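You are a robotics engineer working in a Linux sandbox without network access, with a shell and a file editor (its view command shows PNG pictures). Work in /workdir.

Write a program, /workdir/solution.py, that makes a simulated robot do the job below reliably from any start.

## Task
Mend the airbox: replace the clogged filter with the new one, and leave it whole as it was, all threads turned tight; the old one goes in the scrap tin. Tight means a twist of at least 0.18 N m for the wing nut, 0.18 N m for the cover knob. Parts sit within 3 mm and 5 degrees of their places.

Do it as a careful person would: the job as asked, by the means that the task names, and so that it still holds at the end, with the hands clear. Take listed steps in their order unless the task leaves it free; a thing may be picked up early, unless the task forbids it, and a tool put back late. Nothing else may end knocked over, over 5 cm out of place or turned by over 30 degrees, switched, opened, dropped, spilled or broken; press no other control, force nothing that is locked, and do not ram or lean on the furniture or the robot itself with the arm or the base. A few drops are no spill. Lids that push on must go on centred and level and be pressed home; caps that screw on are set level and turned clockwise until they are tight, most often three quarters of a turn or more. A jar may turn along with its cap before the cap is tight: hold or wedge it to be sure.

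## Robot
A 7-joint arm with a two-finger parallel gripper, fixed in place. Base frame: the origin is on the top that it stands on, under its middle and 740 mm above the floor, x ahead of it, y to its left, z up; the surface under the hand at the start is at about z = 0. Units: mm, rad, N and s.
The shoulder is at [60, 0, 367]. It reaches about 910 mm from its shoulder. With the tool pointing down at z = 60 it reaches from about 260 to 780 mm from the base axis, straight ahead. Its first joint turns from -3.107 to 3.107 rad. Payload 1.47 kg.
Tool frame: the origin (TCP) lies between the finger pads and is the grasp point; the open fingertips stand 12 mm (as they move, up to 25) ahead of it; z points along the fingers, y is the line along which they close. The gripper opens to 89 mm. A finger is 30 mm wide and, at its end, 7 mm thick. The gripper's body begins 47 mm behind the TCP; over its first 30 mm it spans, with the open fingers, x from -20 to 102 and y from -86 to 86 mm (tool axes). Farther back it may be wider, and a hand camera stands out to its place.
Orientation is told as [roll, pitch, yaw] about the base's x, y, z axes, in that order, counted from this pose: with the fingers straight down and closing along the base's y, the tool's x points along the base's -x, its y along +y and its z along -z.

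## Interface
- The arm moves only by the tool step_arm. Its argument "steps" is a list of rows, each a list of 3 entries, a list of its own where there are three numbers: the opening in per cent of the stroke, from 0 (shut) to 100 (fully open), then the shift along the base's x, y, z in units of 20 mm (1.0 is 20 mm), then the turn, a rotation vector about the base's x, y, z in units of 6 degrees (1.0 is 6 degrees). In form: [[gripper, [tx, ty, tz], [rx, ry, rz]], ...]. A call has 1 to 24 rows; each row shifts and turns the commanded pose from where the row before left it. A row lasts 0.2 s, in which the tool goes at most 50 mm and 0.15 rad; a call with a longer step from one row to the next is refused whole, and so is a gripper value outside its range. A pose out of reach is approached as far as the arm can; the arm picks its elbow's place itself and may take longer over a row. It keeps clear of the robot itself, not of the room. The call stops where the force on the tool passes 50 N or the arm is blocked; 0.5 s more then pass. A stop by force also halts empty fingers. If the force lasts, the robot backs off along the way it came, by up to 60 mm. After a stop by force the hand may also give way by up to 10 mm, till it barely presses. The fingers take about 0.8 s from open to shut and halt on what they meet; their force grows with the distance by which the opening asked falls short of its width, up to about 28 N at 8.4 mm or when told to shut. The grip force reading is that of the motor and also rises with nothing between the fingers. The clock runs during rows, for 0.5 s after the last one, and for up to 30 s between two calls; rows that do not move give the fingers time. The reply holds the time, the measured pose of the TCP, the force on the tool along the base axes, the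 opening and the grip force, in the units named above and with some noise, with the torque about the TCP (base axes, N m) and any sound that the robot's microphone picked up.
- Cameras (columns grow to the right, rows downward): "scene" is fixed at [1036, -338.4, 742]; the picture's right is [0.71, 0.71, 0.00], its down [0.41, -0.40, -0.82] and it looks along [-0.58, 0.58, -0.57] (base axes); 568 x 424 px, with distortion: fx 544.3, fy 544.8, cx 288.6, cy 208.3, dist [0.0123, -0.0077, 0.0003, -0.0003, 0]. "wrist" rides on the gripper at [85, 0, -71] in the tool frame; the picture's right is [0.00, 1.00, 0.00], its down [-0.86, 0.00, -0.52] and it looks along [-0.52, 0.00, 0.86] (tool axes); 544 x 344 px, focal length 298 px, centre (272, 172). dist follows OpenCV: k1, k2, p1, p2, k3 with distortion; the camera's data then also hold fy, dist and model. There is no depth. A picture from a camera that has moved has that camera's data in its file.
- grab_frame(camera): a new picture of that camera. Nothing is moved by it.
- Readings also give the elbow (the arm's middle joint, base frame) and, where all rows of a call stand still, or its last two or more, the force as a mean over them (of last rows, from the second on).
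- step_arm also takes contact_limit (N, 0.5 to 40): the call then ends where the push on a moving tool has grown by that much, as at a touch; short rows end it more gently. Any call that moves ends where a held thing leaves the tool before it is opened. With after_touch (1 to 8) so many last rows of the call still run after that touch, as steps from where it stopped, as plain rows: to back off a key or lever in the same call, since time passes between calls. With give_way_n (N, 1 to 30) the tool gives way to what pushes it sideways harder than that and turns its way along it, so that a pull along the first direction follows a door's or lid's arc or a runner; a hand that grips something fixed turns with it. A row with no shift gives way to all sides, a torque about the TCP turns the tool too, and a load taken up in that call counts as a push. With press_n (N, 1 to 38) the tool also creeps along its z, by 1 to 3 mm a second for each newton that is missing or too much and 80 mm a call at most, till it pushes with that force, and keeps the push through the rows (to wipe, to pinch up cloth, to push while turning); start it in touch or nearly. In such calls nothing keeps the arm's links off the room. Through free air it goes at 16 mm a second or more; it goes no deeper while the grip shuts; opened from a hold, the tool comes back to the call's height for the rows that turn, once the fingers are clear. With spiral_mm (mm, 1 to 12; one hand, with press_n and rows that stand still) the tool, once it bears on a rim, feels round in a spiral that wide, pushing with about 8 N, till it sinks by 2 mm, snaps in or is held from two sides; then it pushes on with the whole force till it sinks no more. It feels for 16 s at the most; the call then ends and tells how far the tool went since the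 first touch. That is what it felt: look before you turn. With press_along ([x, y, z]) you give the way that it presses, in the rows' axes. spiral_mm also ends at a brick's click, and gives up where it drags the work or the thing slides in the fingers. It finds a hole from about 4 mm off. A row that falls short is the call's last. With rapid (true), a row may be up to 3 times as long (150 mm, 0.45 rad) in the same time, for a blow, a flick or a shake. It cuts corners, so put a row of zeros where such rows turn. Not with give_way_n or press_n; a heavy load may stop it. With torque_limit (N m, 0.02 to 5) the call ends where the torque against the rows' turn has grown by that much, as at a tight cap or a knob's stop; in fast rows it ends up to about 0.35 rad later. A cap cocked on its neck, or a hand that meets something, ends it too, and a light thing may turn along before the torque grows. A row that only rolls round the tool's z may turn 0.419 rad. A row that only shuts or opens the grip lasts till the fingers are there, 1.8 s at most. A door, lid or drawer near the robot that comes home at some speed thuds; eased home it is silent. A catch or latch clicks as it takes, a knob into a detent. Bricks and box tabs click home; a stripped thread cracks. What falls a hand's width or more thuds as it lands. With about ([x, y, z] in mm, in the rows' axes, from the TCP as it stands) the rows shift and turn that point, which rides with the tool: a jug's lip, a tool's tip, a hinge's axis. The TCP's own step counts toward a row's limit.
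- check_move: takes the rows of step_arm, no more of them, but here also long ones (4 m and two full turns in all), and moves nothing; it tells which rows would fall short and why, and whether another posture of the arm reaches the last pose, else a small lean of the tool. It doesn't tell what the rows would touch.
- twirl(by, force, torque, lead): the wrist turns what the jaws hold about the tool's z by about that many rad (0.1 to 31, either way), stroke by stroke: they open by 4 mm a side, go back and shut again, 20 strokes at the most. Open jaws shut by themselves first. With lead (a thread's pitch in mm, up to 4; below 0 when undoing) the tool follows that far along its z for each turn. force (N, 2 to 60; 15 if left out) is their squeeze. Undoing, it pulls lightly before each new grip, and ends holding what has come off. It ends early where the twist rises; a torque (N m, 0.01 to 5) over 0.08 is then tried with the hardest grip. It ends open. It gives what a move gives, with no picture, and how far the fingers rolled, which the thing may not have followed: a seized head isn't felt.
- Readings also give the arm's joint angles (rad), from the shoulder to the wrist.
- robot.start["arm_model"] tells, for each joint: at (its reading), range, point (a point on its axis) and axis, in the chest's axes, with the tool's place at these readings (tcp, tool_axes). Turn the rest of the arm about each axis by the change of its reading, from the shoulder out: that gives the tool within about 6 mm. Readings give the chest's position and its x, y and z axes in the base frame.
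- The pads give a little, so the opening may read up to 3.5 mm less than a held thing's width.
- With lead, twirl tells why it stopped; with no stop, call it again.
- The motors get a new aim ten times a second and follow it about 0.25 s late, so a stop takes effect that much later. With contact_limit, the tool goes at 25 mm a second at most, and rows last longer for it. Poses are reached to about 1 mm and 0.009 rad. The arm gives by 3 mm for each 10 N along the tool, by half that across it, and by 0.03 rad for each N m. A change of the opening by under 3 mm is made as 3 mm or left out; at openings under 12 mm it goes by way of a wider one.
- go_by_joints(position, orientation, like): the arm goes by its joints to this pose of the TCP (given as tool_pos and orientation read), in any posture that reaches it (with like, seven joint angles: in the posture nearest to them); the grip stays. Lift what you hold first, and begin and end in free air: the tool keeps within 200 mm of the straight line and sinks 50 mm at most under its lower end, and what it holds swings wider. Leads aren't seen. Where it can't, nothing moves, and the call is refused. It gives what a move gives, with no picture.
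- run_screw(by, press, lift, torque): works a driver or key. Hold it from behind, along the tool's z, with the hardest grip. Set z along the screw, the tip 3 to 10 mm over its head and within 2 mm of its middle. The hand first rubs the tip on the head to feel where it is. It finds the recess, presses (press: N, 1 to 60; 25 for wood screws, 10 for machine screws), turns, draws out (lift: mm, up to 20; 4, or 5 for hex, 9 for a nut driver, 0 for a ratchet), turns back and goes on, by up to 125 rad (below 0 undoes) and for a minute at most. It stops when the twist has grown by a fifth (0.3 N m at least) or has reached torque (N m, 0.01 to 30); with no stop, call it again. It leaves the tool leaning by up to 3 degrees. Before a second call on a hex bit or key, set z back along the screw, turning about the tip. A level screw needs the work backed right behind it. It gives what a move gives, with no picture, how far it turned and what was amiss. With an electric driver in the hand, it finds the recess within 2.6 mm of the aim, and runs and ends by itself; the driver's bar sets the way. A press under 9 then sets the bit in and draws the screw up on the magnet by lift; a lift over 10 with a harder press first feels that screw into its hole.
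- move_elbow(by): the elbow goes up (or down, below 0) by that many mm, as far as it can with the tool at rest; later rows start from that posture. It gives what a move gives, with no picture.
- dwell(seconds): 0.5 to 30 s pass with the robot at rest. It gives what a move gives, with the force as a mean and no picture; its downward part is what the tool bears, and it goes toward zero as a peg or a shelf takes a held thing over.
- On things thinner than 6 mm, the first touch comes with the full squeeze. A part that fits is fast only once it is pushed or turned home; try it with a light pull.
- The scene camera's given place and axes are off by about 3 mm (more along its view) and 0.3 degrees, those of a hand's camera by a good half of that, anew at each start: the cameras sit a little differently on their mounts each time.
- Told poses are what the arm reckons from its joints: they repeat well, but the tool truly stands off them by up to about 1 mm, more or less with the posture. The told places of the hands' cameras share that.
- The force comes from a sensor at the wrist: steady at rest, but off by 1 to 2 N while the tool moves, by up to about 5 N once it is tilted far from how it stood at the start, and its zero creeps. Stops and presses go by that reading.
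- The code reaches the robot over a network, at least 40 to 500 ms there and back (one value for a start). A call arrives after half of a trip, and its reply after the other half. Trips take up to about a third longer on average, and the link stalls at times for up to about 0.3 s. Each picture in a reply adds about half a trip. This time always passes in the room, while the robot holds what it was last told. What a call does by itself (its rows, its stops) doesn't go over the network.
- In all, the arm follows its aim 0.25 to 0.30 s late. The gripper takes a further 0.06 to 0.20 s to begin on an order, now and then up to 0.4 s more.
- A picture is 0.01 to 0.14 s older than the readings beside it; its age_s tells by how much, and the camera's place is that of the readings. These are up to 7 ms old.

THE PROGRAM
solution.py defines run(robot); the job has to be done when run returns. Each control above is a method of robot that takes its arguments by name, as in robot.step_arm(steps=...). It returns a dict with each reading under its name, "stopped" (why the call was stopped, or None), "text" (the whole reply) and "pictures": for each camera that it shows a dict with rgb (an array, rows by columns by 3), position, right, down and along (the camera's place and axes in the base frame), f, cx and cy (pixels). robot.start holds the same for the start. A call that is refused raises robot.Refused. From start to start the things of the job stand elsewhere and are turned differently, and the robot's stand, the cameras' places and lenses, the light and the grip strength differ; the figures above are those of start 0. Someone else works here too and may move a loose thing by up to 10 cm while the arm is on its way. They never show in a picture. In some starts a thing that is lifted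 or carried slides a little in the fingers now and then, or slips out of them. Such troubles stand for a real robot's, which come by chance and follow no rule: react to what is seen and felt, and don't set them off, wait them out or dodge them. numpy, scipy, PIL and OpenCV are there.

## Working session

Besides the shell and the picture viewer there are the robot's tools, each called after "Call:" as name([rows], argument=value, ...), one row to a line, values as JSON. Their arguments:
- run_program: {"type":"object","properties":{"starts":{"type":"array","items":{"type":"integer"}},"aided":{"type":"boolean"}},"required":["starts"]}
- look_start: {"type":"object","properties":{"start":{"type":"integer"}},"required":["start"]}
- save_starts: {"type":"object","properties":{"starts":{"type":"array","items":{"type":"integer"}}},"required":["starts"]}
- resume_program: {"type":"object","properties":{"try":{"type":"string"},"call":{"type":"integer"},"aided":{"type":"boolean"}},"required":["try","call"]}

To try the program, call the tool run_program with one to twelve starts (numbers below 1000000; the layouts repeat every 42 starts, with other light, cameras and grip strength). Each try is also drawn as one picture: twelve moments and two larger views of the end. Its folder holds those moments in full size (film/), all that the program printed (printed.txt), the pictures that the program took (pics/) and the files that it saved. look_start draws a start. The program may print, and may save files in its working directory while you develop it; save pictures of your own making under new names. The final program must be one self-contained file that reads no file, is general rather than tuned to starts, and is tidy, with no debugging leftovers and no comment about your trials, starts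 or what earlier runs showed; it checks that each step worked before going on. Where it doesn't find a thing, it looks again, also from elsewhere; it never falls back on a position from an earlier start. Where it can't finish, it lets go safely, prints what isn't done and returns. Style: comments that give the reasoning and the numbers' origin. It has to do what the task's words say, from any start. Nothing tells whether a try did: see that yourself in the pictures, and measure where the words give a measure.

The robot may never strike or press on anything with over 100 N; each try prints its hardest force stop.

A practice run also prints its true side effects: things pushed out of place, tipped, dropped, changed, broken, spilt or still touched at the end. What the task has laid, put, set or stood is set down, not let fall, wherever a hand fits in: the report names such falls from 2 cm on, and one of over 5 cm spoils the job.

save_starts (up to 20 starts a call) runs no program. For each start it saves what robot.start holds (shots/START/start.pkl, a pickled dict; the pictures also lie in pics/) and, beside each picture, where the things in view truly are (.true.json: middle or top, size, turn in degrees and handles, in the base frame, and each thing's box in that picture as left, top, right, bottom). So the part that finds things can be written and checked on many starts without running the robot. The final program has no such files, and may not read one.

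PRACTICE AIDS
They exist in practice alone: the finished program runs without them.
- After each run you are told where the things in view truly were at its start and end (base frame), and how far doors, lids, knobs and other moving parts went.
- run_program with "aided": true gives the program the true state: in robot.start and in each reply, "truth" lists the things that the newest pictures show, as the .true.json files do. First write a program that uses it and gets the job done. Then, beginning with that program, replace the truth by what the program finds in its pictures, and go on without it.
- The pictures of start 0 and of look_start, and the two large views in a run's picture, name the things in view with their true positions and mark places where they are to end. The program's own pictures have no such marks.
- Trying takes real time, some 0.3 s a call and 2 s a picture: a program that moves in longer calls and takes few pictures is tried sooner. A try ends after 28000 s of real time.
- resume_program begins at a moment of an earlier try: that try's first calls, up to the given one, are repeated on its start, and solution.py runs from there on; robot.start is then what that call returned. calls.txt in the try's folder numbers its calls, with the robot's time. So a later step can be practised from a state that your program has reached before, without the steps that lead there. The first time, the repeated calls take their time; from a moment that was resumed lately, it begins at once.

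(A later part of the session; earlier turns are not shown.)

```bash
cd /workdir && wc -l src/* && cat src/10_head.py src/12_parts.py src/15_arm.py
```

```text
   61 src/10_head.py
   19 src/12_parts.py
  235 src/15_arm.py
  123 src/20_view.py
  162 src/30_find.py
  138 src/35_fallen.py
  170 src/40_room.py
  213 src/50_scout.py
  474 src/60_job.py
 1595 total
"""Replace the airbox's filter.

The airbox is a stack on one stud: filter, lid, wing nut, seal, cover, knob.
The parts come off from the top and are set down on free bench, the filters are
swapped, and the parts go back in reverse order. All lengths are in mm, in the
base frame, with the bench at z = 0.
"""
import math
from collections import namedtuple
from contextlib import contextmanager, suppress
from copy import copy
from functools import cached_property, partial
from itertools import chain, islice, product

import cv2
import numpy as np
from scipy.optimize import least_squares
from scipy.spatial.transform import Rotation

PI = math.pi
UP = np.array([0.0, 0.0, 1.0])


class Trouble(Exception):
    """A step did not work and cannot be put right."""


class Setback(Exception):
    """A step did not work, and is worth another try."""


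class Blocked(Setback):
    """The hand cannot get to a pose."""


class Slipped(Setback):
    """The held part has left the fingers."""


def unit(angle):
    return np.array([math.cos(angle), math.sin(angle)])


def at(xy, z):
    return np.array([xy[0], xy[1], z], float)


def gap(a, b):
    """Distance between two places as seen from above."""
    return math.hypot(a[0] - b[0], a[1] - b[1])


def wrap(angle, period=2 * PI):
    return (angle + period / 2) % period - period / 2


def ramp(value, low, high):
    """0 at low, 1 at high, linear between them."""
    return np.clip((value - low) / (high - low), 0, 1)


# The parts, measured on the airbox. seat: height of the underside when in place.
# hold: height of the TCP over the underside, such that the fingertips reach well down the
# part and still clear what is under it. width: reading when held. opening: to pass over it.
# snag: the least height over its seat or thread at which it can lodge, on a rim, a spigot or the stud's end.
# sag: how much lower it may come to hang by sliding; a filter then also swings down round its wall.
Part = namedtuple("Part", "name radius height seat hold width opening snag sag", defaults=(18,))
KNOB = Part("cover knob", 18, 19, 169, 27.5, 33.6, 52, 4.5)
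COVER = Part("cover", 72, 103, 66, 116.6, 40, 60, 3)
SEAL = Part("seal", 7.5, 12, 140, 27.5, 14.9, 34, 37)
NUT = Part("wing nut", 20, 19, 128, 28, 16.6, 53, 42)
LID = Part("filter lid", 60, 23, 105, 36.3, 34.1, 54, 7)
OLD_FILTER = Part("clogged filter", 58, 46, 66, 46, 26.4, 42, 15, 38)
NEW_FILTER = OLD_FILTER._replace(name="new filter")
FILTERS = (OLD_FILTER, NEW_FILTER)

STUD_TOP, LID_TOP, SPIGOT_TOP = 179.5, 114.6, 81
TIN_HALF, TIN_RIM, TIN_FLOOR = 75, 28, 4


# ---------------------------------------------------------------- the arm

SHOULDER = np.array([60.0, 0.0, 367.0])
FINGERS_DOWN = np.diag([-1.0, 1.0, -1.0])
LEFT_LIMIT = 1.9  # rad of the first joint; beyond it the arm meets the post on its stand
STROKE = 0.89  # mm of opening for each per cent


class Pose(namedtuple("Pose", "tcp yaw pitch", defaults=(0.0,))):
    """A pose of the tool. Pitch is about the line of closing and lifts the camera's side.

    Yaw is not wrapped, so that it also tells how far the wrist is wound.
    """

    @property
    def turn(self):
        return Rotation.from_euler("yz", [self.pitch, self.yaw])

    @property
    def axes(self):
        return self.turn.as_matrix() @ FINGERS_DOWN

    def at_height(self, z, up=UP):
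        return self._replace(tcp=self.tcp + (z - self.tcp @ up) * up)

    def towards(self, other, share):
        return Pose(*(a + share * (b - a) for a, b in zip(self, other)))


def yaw_for(xy, roll):
    """The yaw at which the last joint reads `roll`; at 0 the camera is on the far side of the hand."""
    return math.atan2(xy[1] - SHOULDER[1], xy[0] - SHOULDER[0]) - PI - roll


def wound(xy, yaw):
    """The same yaw, wound so as to be nearest the middle of the last joint's range, and kept within 2.8 rad of it."""
    return yaw_for(xy, np.clip(wrap(yaw_for(xy, yaw)), -2.8, 2.8))


def posture(pose):
    """With the elbow straight up: the seven joint angles, the sixth joint's place and the forearm's direction.

    The sizes are those of robot.start["arm_model"]: upper arm 298 and forearm 351, their axes
    0.18 and 0.22 rad off those lines; the sixth joint 247 behind the TCP and 76 aside.
    """
    x, y, z = pose.axes.T
    ahead, bend = at(-unit(yaw_for(pose.tcp, 0)), 0), 1
    for _ in range(4):
        aside = ahead - (ahead @ z) * z
        wrist = pose.tcp - 247 * z - math.copysign(76, bend) * aside / np.linalg.norm(aside) - SHOULDER
        span, swing = np.linalg.norm(wrist), math.atan2(wrist[1], wrist[0])
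        rise = math.asin(wrist[2] / span)
        up, down = (math.acos(np.clip((span ** 2 + a ** 2 - b ** 2) / (2 * a * span), -1, 1))
                    for a, b in ((298, 351), (351, 298)))
        lean, dip = PI / 2 - rise - up - 0.18, rise - down - 0.22
        ahead = at(unit(swing) * math.cos(dip), math.sin(dip))
        bend = z @ at(unit(swing) * math.sin(dip), -math.cos(dip))
    nominal = yaw_for(pose.tcp, pose.yaw)
    joints = [swing, lean, 0, PI / 2 - lean - dip, math.atan2(z[:2] @ unit(swing + PI / 2), bend),
              math.acos(ahead @ z), nominal + wrap(-math.atan2(ahead @ y, ahead @ x) - nominal)]
    return np.array(joints), wrist + SHOULDER, ahead


def ease(pose):
    """How far a pose is from the arm's limits: 1 is ample, below 0 is unusable."""
    joints, wrist, _ = posture(pose)
    span = np.linalg.norm(wrist - SHOULDER)
    # The hand must stay bent down from the forearm: where the two line up, the wrist flips over.
    bend = math.sin(joints[5]) * math.cos(joints[4])
    return min((646 - span) / 25, (span - 150) / 40, (bend - 0.05) / 0.2, (2.9 - abs(joints[6])) / 0.3,
               (LEFT_LIMIT - joints[0]) / 0.2, 1)


def easy_way(start, goal, z):
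    """Can the arm go straight from over one pose to over another, at a height?"""
    return all(ease(start.towards(goal, t).at_height(z)) > 0 for t in np.linspace(0, 1, 9))


class Arm:
    """Moves the tool between poses, and keeps track of what has been commanded."""

    def __init__(self, robot):
        self.robot, self.reading = robot, robot.start
        self.grip = float(np.clip(self.width / STROKE, 0, 100))
        self.held = None  # (part, grip)
        self.call("move_elbow", by=200)
        self.adopt()

    def call(self, control, **arguments):
        """Use one of the robot's controls; returns why it was stopped, if it was."""
        self.reading = getattr(self.robot, control)(**arguments)
        stopped = self.reading["stopped"]
        # Calls that press do not tell of a loss, but the fingers then close on the stud or on nothing.
        if "left the tool" in (stopped or "") or (self.held and self.width < self.held[0].width / 2):
            self.held = None
            self.adopt()
            raise Slipped("it slipped out of the fingers")
        return stopped

    @property
    def tcp(self):
        return np.array(self.reading["tool_pos"], float)

    @property
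    def turn(self):
        return Rotation.from_euler("xyz", self.reading["orientation"])

    @property
    def axes(self):
        return self.turn.as_matrix() @ FINGERS_DOWN

    @property
    def width(self):
        return self.reading["width"]

    @property
    def sagging(self):
        """Has a filter swung down in the fingers? It then reads at least 2 mm thinner."""
        return self.held[0] in FILTERS and self.width < OLD_FILTER.width - 1.2

    def adopt(self):
        """Take the measured pose for the commanded one, after a call that left that open."""
        near = yaw_for(self.tcp, self.reading["joint angles"][6])
        _, pitch, yaw = self.reading["orientation"]
        self.pose, self.aim_turn = Pose(self.tcp, near + wrap(yaw - near), pitch), self.turn

    def send(self, rows, **options):
        rows = [[self.grip, (shift / 20).tolist(), (np.degrees(turn) / 6).tolist()] for shift, turn in rows]
        for i in range(0, len(rows), 24):
            stopped = self.call("step_arm", steps=rows[i:i + 24], **options)
            if stopped:
                return stopped
        return None

    def rest(self, rows=1, **options):
        return self.send([(np.zeros(3), np.zeros(3))] * rows, **options)

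    def open_to(self, width):
        self.grip = min(width / STROKE, 100)
        self.rest()

    def rows_to(self, goal, step):
        """Rows for a straight move, each within the limits of 50 mm and 0.15 rad."""
        way = goal.tcp - self.pose.tcp
        swing = abs(goal.yaw - self.pose.yaw) + abs(goal.pitch - self.pose.pitch)
        n = max(1, math.ceil(np.linalg.norm(way) / step), math.ceil(swing / 0.13))
        # Any tilt that is left over from a contact is taken out along the way.
        left = (self.aim_turn * self.pose.turn.inv()).as_rotvec()
        n = max(n, math.ceil(np.linalg.norm(left) / 0.015))
        turns = [Rotation.from_rotvec(left * (1 - i / n)) * self.pose.towards(goal, i / n).turn for i in range(n + 1)]
        return [(way / n, (b * a.inv()).as_rotvec()) for a, b in zip(turns, turns[1:])]

    def move(self, goal, step=45):
        """Go through free air, and make sure of arriving."""
        for _ in range(4):
            stopped = self.send(self.rows_to(goal, step))
            if stopped:
                self.adopt()
                raise Trouble(f"the arm was stopped: {stopped}")
            self.pose, self.aim_turn = goal, goal.turn
            if self.settled():
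                return
            self.adopt()
            # Twice what the force reading may be off by.
            if np.linalg.norm(self.reading["contact_force"]) > 10:
                raise Blocked("the hand has met something")
        raise Blocked("the arm cannot reach a pose that it needs")

    def settled(self):
        """Is the tool where it was sent? Poses are reached to about 1 mm and 0.009 rad."""
        for waits in (1, 0):
            miss, twist = self.tcp - self.pose.tcp, (self.turn * self.aim_turn.inv()).as_rotvec()
            if np.linalg.norm(miss) < 1.6 and np.linalg.norm(twist) < 0.016:
                # Each miss is mostly chance, so only a share of it is put down to the bookkeeping.
                self.pose = self.pose._replace(tcp=self.pose.tcp + 0.3 * miss)
                self.aim_turn = Rotation.from_rotvec(0.3 * twist) * self.aim_turn
                return True
            if waits:
                self.rest(2)
        return False

    def feel(self, z, step=5, limit=4, up=UP):
        """Go straight up or down to a height, or until something is touched; True at a touch."""
        goal = self.pose.at_height(z, up)
        stopped = self.send(self.rows_to(goal, step), contact_limit=limit)
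        self.pose, self.aim_turn = goal, goal.turn
        if stopped or abs(self.tcp @ up - z) > 1.6:
            self.pose = goal.at_height(self.tcp @ up, up)
        return bool(stopped)

    def spiral(self):
        """Let a part that bears on a rim feel its way in."""
        self.rest(2, press_n=8, spiral_mm=4, press_along=[0, 0, -1])
        self.adopt()

    def tidy_elbow(self):
        """Turning the hand lets the elbow wander aside, towards the joints' limits; bring it back up.

        By joints, and at most 0.4 rad at a time, so that the tool strays by no more than 6 mm.
        """
        for _ in range(5):
            joints = np.array(self.reading["joint angles"])
            if abs(joints[2]) < 0.3:
                return
            like = joints + min(1, 0.4 / abs(joints[2])) * (posture(self.pose)[0] - joints)
            try:
                stopped = self.call("go_by_joints", position=self.tcp.tolist(),
                                    orientation=list(self.reading["orientation"]), like=like.tolist())
            except self.robot.Refused:
                return
            self.adopt()
            if stopped:
                raise Trouble(f"the arm was stopped: {stopped}")

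    def fly(self, goal):
        """A long move through free air, in legs that are too short for the elbow to go far astray."""
        start = self.pose
        legs = math.ceil(len(self.rows_to(goal, 45)) / 8)
        for leg in range(1, legs + 1):
            # A held part goes at 0.15 m/s, so that it is not thrown far if it slips.
            self.move(start.towards(goal, leg / legs), step=30 if self.held else 45)
            self.tidy_elbow()

    def roll(self, angle, step=0.39, **options):
        """Turn about the upright tool's own axis, which may go at 0.419 rad a row."""
        n = math.ceil(abs(angle) / step)
        stopped = self.send([(np.zeros(3), np.array([0, 0, angle / n]))] * n, **options)
        if stopped:
            near = yaw_for(self.tcp, self.reading["joint angles"][6])
            angle = near + wrap(self.reading["orientation"][2] - near) - self.pose.yaw
        self.pose = self.pose._replace(yaw=self.pose.yaw + angle)
        self.aim_turn = Rotation.from_rotvec([0, 0, angle]) * self.aim_turn
        return stopped
```

```bash
cd /workdir && cat src/60_job.py
```

```text
# ---------------------------------------------------------------- the job

STACK = (KNOB, COVER, SEAL, NUT, LID)
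# Who chooses a spot on the bench first: those that roll should, but wide ones may have to.
PARKING_ORDERS = (STACK, (COVER, KNOB, SEAL, NUT, LID), (COVER, KNOB, LID, SEAL, NUT))
# The upright hand's body would meet the stud while it holds a filter; these pitches clear it by 5 mm.
WALL_GRIPS = [Grip(side, pitch) for side in (-1, 1) for pitch in (-0.54, 0.58)]
THREAD_START = {KNOB: 175, NUT: 135.5}  # height of the underside where the thread takes
# A stroke brings the same shape back between the fingers: five of six lobes, or the other wing.
STROKE_ANGLE = {KNOB: 5 * PI / 3, NUT: PI}
LEAD = 1 / (2 * PI)  # mm for each rad
WIDE = 60  # opening that passes over a small part however it lies
# Pitches for handling a fallen part. Below the first the camera meets the bench, beyond the
# last the arm runs out of reach; a part on its side falls upright once it is raised by 0.8 rad.
PITCHES = (-0.35, 0, 0.35, 0.7, 1.0)
TRIES = 8  # for each step
TIGHT = 0.3  # N m: the 0.18 asked, and more than the 0.08 by which a reading scatters


def carrying_height(part):
    """Height of the TCP at which a part passes over the stud, even after a slide."""
    return STUD_TOP + part.sag + part.hold


class Job(Scout):
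    def __init__(self, robot):
        super().__init__(robot)
        self.loose = {NEW_FILTER}  # the parts that stand on the bench; the others are on the airbox
        self.fallen = set()  # those that may not be standing upright
        self.spots = {}  # where on the bench each part is to wait
        self.wings = 0.0  # yaw of the nut, once it is tight again

    # ---- where the parts are

    def leave_on_bench(self, part, xy):
        """Note that a part has to be looked for on the bench, beginning at xy."""
        self.loose.add(part)
        self.room.place(part, xy)
        self.room.stack_up({*STACK, *FILTERS} - self.loose)

    def leave_on_airbox(self, part):
        self.loose.discard(part)
        self.room.blocks.pop(part.name, None)
        self.room.stack_up({*STACK, *FILTERS} - self.loose)

    def sight(self, part):
        """Find a loose part anew, as it may have been moved; and set it upright if it has fallen."""
        xy = self.room.blocks[part.name].xy
        xy = None if part in self.fallen else self.search_part(part, islice(self.viewpoints(xy), 1))
        if xy is None:
            self.fallen.add(part)
            xy = self.stand_up(part) if part in SHAPES else self.lay_flat(part)
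        if xy is None:
            self.leave_on_airbox(part)
            raise Setback(f"the {part.name} was not found")
        self.room.place(part, xy)
        return xy

    # ---- taking and setting down

    @contextmanager
    def heading_for(self, pose):
        """If the hand does not get to this pose, back out, and choose another from then on."""
        try:
            yield
        except Blocked:
            self.room.barred.append(pose)
            self.arm.move(self.arm.pose.at_height(max(self.arm.tcp[2], TRAVEL_Z)), step=30)
            raise

    def approach(self, pose, opening, up=UP):
        """Bring the open hand to 32 mm from a pose; by feel, as things may have been moved or have toppled."""
        arm, near = self.arm, pose._replace(tcp=pose.tcp + 32 * up)
        with self.heading_for(pose):
            self.travel(near, max(TRAVEL_Z, near.tcp[2]))
            arm.open_to(opening)
            if arm.feel(near.tcp[2]):
                raise Blocked("something is in the hand's way")
            arm.move(near)

    def grasp(self, part, pose, grip=UPRIGHT):
        """Go to a part and close on it."""
        arm = self.arm
        self.approach(pose, part.opening)
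        if part in self.loose:
            # A last look from close by, which is also the most exact one.
            xy, view = self.room.blocks[part.name].xy, self.look()
            plan = Plan(xy, part.radius + 30, 1)
            seen, score = plan.best(part_scores(view, plan, part) * (plan.distance(xy) < 12))
            if score < 0.3:
                raise Setback(f"the {part.name} has been moved")
            pose = pose._replace(tcp=pose.tcp + at(centre_of(view, part, seen, 0)[0] - xy, 0))
            arm.move(pose.at_height(pose.tcp[2] + 32))
        # On the airbox a part may sit higher than it should, by as much as the filter's spigot.
        self.close_on(part, pose, grip, early=2 if part in self.loose else 16)

    def close_on(self, part, pose, grip, early, up=UP):
        """Go the last of the way to a part, where the fingers may touch so much early, and grip it."""
        arm = self.arm
        with self.heading_for(pose):
            arm.feel(pose.tcp @ up, up=up)
            if (arm.tcp - pose.tcp) @ up > early:
                self.release(part, up)
                raise Blocked(f"the fingers do not pass over the {part.name}")
        arm.open_to(0)
        # The pads give up to 3.5 mm, and the seal gives too.
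        if not -4 < arm.width - part.width < 4:
            self.release(part, up)
            if part not in self.loose:
                self.leave_on_bench(part, self.axis)
            raise Setback(f"the {part.name} was missed")
        arm.held = part, grip

    def lift(self):
        """Raise the held part to carrying height; with care where it might catch."""
        arm, (part, _) = self.arm, self.arm.held
        z = carrying_height(part)
        if gap(arm.tcp, self.axis) > 60 and part not in self.fallen:
            arm.move(arm.pose.at_height(z), step=30)
        elif arm.pose.tcp[2] < z - 2 and arm.feel(z, limit=15):
            raise Trouble(f"the {part.name} catches on something")

    def carry(self, pose):
        self.lift()
        self.travel(pose, self.arm.pose.tcp[2])

    def release(self, part, up=UP):
        arm = self.arm
        arm.held = None
        arm.open_to(part.opening)
        arm.move(arm.pose._replace(tcp=arm.pose.tcp + 35 * up), step=20)

    def set_down(self, pose, early):
        """Lower the held part from over a pose until it stands; it may land so much early, having slid."""
        arm, (part, _) = self.arm, self.arm.held
        rest = pose.tcp[2]
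        with self.heading_for(pose):
            arm.fly(pose.at_height(rest + part.sag + 35))
            touched = arm.feel(rest + 8) or arm.feel(rest - 18, step=1.5, limit=3)
            if arm.sagging:
                # It hangs by its edge and would not bear another lift. Pressed down, it swings back level.
                arm.feel(rest, step=1.5, limit=8)
            elif not touched or arm.tcp[2] > rest + early:
                raise Blocked(f"the {part.name} cannot be set down")
        self.release(part)

    def park(self):
        """Set the held part on its spot on the bench."""
        part, grip = self.arm.held
        xy = self.spots.get(part)
        if xy is None or self.room.clearance(at(xy, 0), [part.name]) < part.radius:
            xy = self.spots[part] = self.room.free_spot(part)[1]
        pose = self.best_pose(grip.poses(xy, part.hold), part.opening, [part.name])
        self.carry(pose)
        try:
            self.set_down(pose, early=part.sag + 12)
        except Blocked:
            self.room.blocks[f"something at {xy}"] = Block(xy, part.radius, 25)
            raise
        self.leave_on_bench(part, xy)

    def stand_up(self, part):
        """Get a small part to stand on the bench with room round it; returns where, or None if it is lost."""
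        top = np.zeros(3)
        for turns in range(8):
            lie = self.search_fallen(part)
            if not lie:
                return None
            self.room.place(part, lie.xy)
            # On its side the knob's ends look much alike; but its top is where the last turn left it.
            if part is KNOB and top[:2] @ unit(lie.azimuth) < 0:
                lie = lie._replace(azimuth=lie.azimuth + PI)
            room = max(self.room.merit(pose, part.opening, [part.name]) for pose in UPRIGHT.poses(lie.xy, part.hold))
            if not lie.tilt and not lie.floor and (room > 0 or turns):
                return lie.xy
            top = self.turn_over(part, lie)
        raise Trouble(f"the {part.name} cannot be stood up")

    def turn_over(self, part, lie):
        """Take a fallen part to free bench, and pitch the hand to raise it; returns where its top then points."""
        arm = self.arm
        pose, goal, top = self.plan_turn(part, lie)
        self.travel(pose._replace(pitch=0))
        self.approach(pose, WIDE)
        arm.feel(pose.tcp[2])
        arm.open_to(0)
        if arm.width < part.width / 2:
            self.release(part)
            raise Setback(f"the fallen {part.name} was missed")
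        arm.held = part, UPRIGHT
        # The hand only swings round while it is upright, where the wrist is far from flipping over.
        self.carry(pose._replace(pitch=0))
        self.carry(goal._replace(pitch=0))
        self.set_down(goal, early=30)
        self.leave_on_bench(part, goal.tcp[:2])
        arm.fly(goal._replace(pitch=0).at_height(TRAVEL_Z))
        return top

    def plan_turn(self, part, lie):
        """The poses in which to take a fallen part and to set it down, and where its top then points."""
        room, ignore = self.room, [part.name] + AIRBOX * bool(lie.floor)
        goals = [goal for goal in (room.room_to_pitch(part, pitch) for pitch in PITCHES) if goal]
        if not goals:
            raise Trouble(f"there is no room to stand the {part.name} up")
        # On the airbox the fingers have to close past the stud, with the hand's body on the outside.
        yaws = [math.atan2(*(self.axis - lie.xy)[::-1])] if lie.floor else lie.azimuth + np.arange(12) * PI / 6
        top, plans = at(math.sin(lie.tilt) * unit(lie.azimuth), math.cos(lie.tilt)), []
        for yaw, pitch in product(yaws, [0] if lie.floor else PITCHES):
            # The pads' lowest corner goes to the floor. Held near it, the part also reaches the bench as soon as they do.
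            pose = Pose(at(lie.xy, lie.floor + 24 * math.cos(pitch) + 15 * abs(math.sin(pitch))), wound(lie.xy, yaw), pitch)
            pose = pose._replace(tcp=pose.tcp - at(pose.axes @ [-8 if pitch >= 0 else 4, 0, 18], 0))
            way = (pose, pose.at_height(TRAVEL_Z), pose._replace(pitch=pitch / 2).at_height(TRAVEL_Z))
            merit = room.merit_along(way, WIDE, ignore)
            for goal in goals:
                after = (goal.turn * pose.turn.inv()).apply(top)
                # Then the top is to end high, and a pitch has to be worth its poorer hold.
                plans.append((merit + after[2] - abs(pitch) / 2, pose, goal, after))
        return max(plans, key=lambda plan: plan[0])[1:]

    def lay_flat(self, part):
        """Get a wide part to stand on the bench with room round it; returns where, or None if it is lost."""
        for moves in range(4):
            lean = self.search_askew(part)
            if not lean:
                return None
            xy = lean.top[:2]
            self.room.place(part, xy)
            room = self.room.clearance(at(xy, 0), [part.name]) - part.radius
            if lean.normal[2] > 0.9 and lean.top[2] < part.height + 3.5 and (room > 0 or moves):
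                return xy
            pose, grip = self.plan_askew(part, lean)
            self.travel(pose._replace(pitch=0))
            self.approach(pose, part.opening, lean.normal)
            self.close_on(part, pose, grip, early=6, up=lean.normal)
            # Until it is level, its lower edge hangs up to 25 mm deeper.
            self.lift()
            self.travel(pose._replace(pitch=grip.pitch), carrying_height(part) + 25)
            self.park()
        raise Trouble(f"the {part.name} cannot be laid flat")

    def plan_askew(self, part, lean):
        """The best of the usual grips, tilted along with a leaning part, that keep the jaws level: pose and grip."""
        azimuth = math.atan2(lean.normal[1], lean.normal[0])
        tilt = Rotation.from_rotvec(math.acos(lean.normal[2]) * at(unit(azimuth + PI / 2), 0))
        ignore, plans = [part.name] + ["airbox"] * (gap(lean.top, self.axis) < 80), []
        for grip in WALL_GRIPS if part in FILTERS else [UPRIGHT]:
            for level in grip.poses(lean.top[:2], lean.top[2] + part.hold - part.height, azimuth):
                roll, pitch, yaw = (tilt * level.turn).as_euler("xyz")
                pose = Pose(lean.top + tilt.apply(level.tcp - lean.top), level.yaw + wrap(yaw - level.yaw), pitch)
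                if abs(roll) < 0.08:
                    high = pose.at_height(carrying_height(part))
                    way = [pose, pose._replace(tcp=pose.tcp + 32 * lean.normal), high, high._replace(pitch=grip.pitch)]
                    plans.append((self.room.merit_along(way, part.opening, ignore) - abs(pitch), pose, grip))
        return max(plans, key=lambda plan: plan[0])[1:]

    def slide_on(self, pose):
        """Carry the held part over the stud, and lower it until the hand is at a pose."""
        arm, (part, _), rest = self.arm, self.arm.held, pose.tcp[2]
        # A hand that stops lower than this has the part past all snags, though it may have slid in the fingers.
        home = rest + min(part.snag - 1.5, 12)
        self.lift()
        if not arm.sagging:
            self.carry(pose)
        if arm.sagging:
            raise Setback(f"the {part.name} has slid in the fingers, and would not go on straight")
        for spirals in (1, 1, 0):
            if not arm.feel(rest + 5, step=3):
                arm.feel(rest - 4, step=1.5, limit=3)
            if arm.tcp[2] > home and spirals:
                arm.spiral()
            if arm.tcp[2] < home:
                return
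        raise Setback(f"the {part.name} does not go on")

    # ---- threads

    def unscrew(self, part):
        """Turn a part off its thread, stroke by stroke; ends with it held."""
        arm, stroke = self.arm, STROKE_ANGLE[part]
        poses = UPRIGHT.poses(self.axis, part.seat + part.hold, *((self.wings_on_stud(), PI) if part is NUT else ()))
        pose = min(poses, key=lambda p: abs(yaw_for(self.axis, p.yaw) - stroke / 2))
        self.grasp(part, pose)
        for n in range(round(12 * 2 * PI / stroke)):
            arm.roll(stroke)
            # A light pull tells whether the thread still holds.
            if not arm.feel(arm.pose.tcp[2] + 9, step=1.5, limit=7):
                return
            self.regrip(part, pose, min(part.seat + (n + 1) * stroke * LEAD, THREAD_START[part]))
        raise Trouble(f"the {part.name} does not come off")

    def regrip(self, part, pose, underside):
        """Let go, turn back to the start of a stroke, and close again where the part has got to."""
        arm = self.arm
        arm.open_to(part.opening)
        arm.roll(pose.yaw - arm.pose.yaw)
        arm.move(pose.at_height(underside + part.hold))
        arm.open_to(0)

    def screw_on(self, part, pose):
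        """Turn the held part from the start of its thread until it is tight; returns the turns that took."""
        arm, stroke = self.arm, STROKE_ANGLE[part]
        for n in range(round(12 * 2 * PI / stroke)):
            end = pose.yaw - stroke
            while arm.pose.yaw > end + 0.02:
                if arm.roll(end - arm.pose.yaw, torque_limit=0.22) and self.tighten():
                    return (n * stroke + pose.yaw - arm.pose.yaw) / (2 * PI)
            self.regrip(part, pose, max(THREAD_START[part] - (n + 1) * stroke * LEAD, part.seat))
        raise Trouble(f"the {part.name} does not get tight")

    def tighten(self):
        """After a stop by torque, go on in steps of about 0.06 N m; True once two readings show it tight."""
        readings = []
        for _ in range(14):
            self.arm.roll(-0.05)
            readings.append(self.arm.reading["wrist_torque"][2])
            if sum(torque > TIGHT for torque in readings) == 2:
                return True
            if len(readings) > 5 and max(readings[-3:]) < 0.1:
                break
        return False

    # ---- the parts on the stud

    def pick_up(self, part):
        """Take one of the stack's parts from the bench or from the stud."""
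        if part in self.loose:
            xy = self.sight(part)
            across = (math.radians(np.argmax(wing_scores(self.look_at(xy), xy, 0))), PI) if part is NUT else ()
            self.grasp(part, self.best_pose(UPRIGHT.poses(xy, part.hold, *across), part.opening, [part.name]))
        elif part in THREAD_START:
            self.unscrew(part)
        else:
            # The seal sits between the nut's wings, so the fingers go either side of those.
            across = (self.wings_on_stud(), PI) if part is SEAL else ()
            poses = UPRIGHT.poses(self.axis, part.seat + part.hold, *across)
            self.grasp(part, self.best_pose(poses, part.opening, AIRBOX))

    def take_off(self, part):
        if part in self.loose:
            self.sight(part)
        else:
            self.pick_up(part)
            self.park()

    def put_on(self, part):
        # Only a grip taken on the bench tells, by the hand's height, whether the part is home.
        if part not in self.loose:
            self.take_off(part)
        self.pick_up(part)
        z = THREAD_START.get(part, part.seat) + part.hold
        if part in THREAD_START:
            pose = Pose(at(self.axis, z), yaw_for(self.axis, -STROKE_ANGLE[part] / 2))
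        else:
            poses = UPRIGHT.poses(self.axis, z, *((self.wings, PI) if part is SEAL else ()))
            pose = self.best_pose(poses, part.opening, AIRBOX)
        self.slide_on(pose)
        # The threads' pitch is 1 mm, and the parts draw up about 1 mm before they reach their seats.
        short = part in THREAD_START and THREAD_START[part] - part.seat - self.screw_on(part, pose) > 3
        self.release(part)
        self.leave_on_airbox(part)
        if short:
            raise Setback(f"the {part.name} binds before it is home")
        if part is NUT:
            self.wings = self.wings_on_stud()

    # ---- the filters

    def pick_up_filter(self, part, xy, floor, ignore):
        """Take a filter with a grip that also suits the place where it is to go; returns the pose there."""
        source = (self.sight(part), 0, [part.name]) if part in self.loose else (self.axis, part.seat, AIRBOX)
        top = carrying_height(part)

        def options(grip, xy, floor, ignore):
            return [(min(self.room.merit(p, part.opening, ignore) for p in (pose, pose.at_height(top))), pose)
                    for pose in grip.poses(xy, floor + part.hold, period=0.3)]

        # The tighter end decides; then come more room at both ends, and little turning.
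        plans = [(min(m, n) + 0.05 * (m + n) - 2 * abs(a.yaw - b.yaw), grip, a, b)
                 for grip in WALL_GRIPS
                 for (m, a), (n, b) in product(options(grip, *source), options(grip, xy, floor, ignore))]
        for _, grip, a, b in sorted(plans, key=lambda plan: -plan[0])[:200]:
            if easy_way(a, b, top):
                self.grasp(part, a, grip)
                return b
        raise Trouble(f"no way is found to carry the {part.name}")

    def scrap(self, part):
        blocks = self.room.blocks
        tin = blocks["tin"] = self.search_tin(self.viewpoints(blocks["tin"].xy))
        pose = self.pick_up_filter(part, tin.xy, TIN_FLOOR, ["tin"])
        # Set 5 mm off the middle, so that the outer finger has room inside the tin.
        pose = pose._replace(tcp=pose.tcp - at(5 * self.arm.held[1].side * unit(pose.yaw + PI / 2), 0))
        self.carry(pose)
        # On the tin's rim it would land 24 mm early.
        self.set_down(pose, early=17)
        view, plan = self.look_at(tin.xy), Plan(tin.xy, 130, 1.5)
        xy, score = plan.best(part_scores(view, plan, part, TIN_FLOOR))
        fit, seen = find_tin([view], Plan(tin.xy, 180, 2), empty=False)
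        self.leave_on_bench(part, tin.xy)
        if score < 0.2 or fit < 0.4 or seen.distance(xy) > 5 - part.radius:
            raise Setback(f"the {part.name} is not in the tin")
        blocks["tin"] = tin._replace(top=TIN_FLOOR + part.height)

    def fit(self, part):
        if part not in self.loose:
            self.pick_up_filter(part, self.spots[part], 0, [part.name])
            self.park()
        self.slide_on(self.pick_up_filter(part, self.axis, part.seat, AIRBOX))
        self.release(part)
        self.leave_on_airbox(part)

    # ---- the whole

    def steps(self):
        return ([(f"take off the {part.name}", self.take_off, part) for part in STACK]
                + [("put the clogged filter in the tin", self.scrap, OLD_FILTER), ("fit the new filter", self.fit, NEW_FILTER)]
                + [(f"put on the {part.name}", self.put_on, part) for part in reversed(STACK)])

    def prepare(self):
        self.survey()
        self.spots = {NEW_FILTER: self.room.blocks[NEW_FILTER.name].xy, **self.room.share_out(PARKING_ORDERS)}

    def attempt(self, step, part):
        """Do a step; after a setback, begin it again from wherever the part has got to."""
        for tries_left in reversed(range(TRIES)):
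            try:
                if self.arm.held:
                    self.park()
                return step(part)
            except Setback as setback:
                if not tries_left:
                    raise
                print(f"Trying again with the {part.name}: {setback}.")
                if isinstance(setback, Slipped):
                    self.after_slip(part)
                if isinstance(setback, Slipped) or tries_left < TRIES - 1:
                    self.fallen.add(part)

    def after_slip(self, part):
        """A small part that slips out over the stud falls onto it; all else has to be looked for."""
        place = self.arm.tcp[:2]
        self.arm.open_to(part.opening)
        if part in SHAPES and gap(place, self.axis) < 10:
            self.leave_on_airbox(part)
        else:
            self.leave_on_bench(part, place)

    def withdraw(self):
        """Set down whatever is still held, and take the hand clear."""
        arm = self.arm
        if arm.held:
            with suppress(Setback, Trouble):
                self.park()
        if arm.held:
            part, _ = arm.held
            with suppress(Slipped):
                arm.feel(part.hold)
            self.release(part)
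        arm.move(arm.pose.at_height(max(arm.pose.tcp[2], ABOVE_ALL)))


def run(robot):
    job = Job(robot)
    to_do = job.steps()
    try:
        job.prepare()
        while to_do:
            job.attempt(*to_do[0][1:])
            to_do.pop(0)
        print("The airbox is mended, and the clogged filter is in the tin.")
    except (Setback, Trouble, robot.Refused) as trouble:
        print(f"Giving up: {trouble}. Not done: {', '.join(name for name, _, _ in to_do)}.")
    with suppress(Setback, Trouble, robot.Refused):
        job.withdraw()
```

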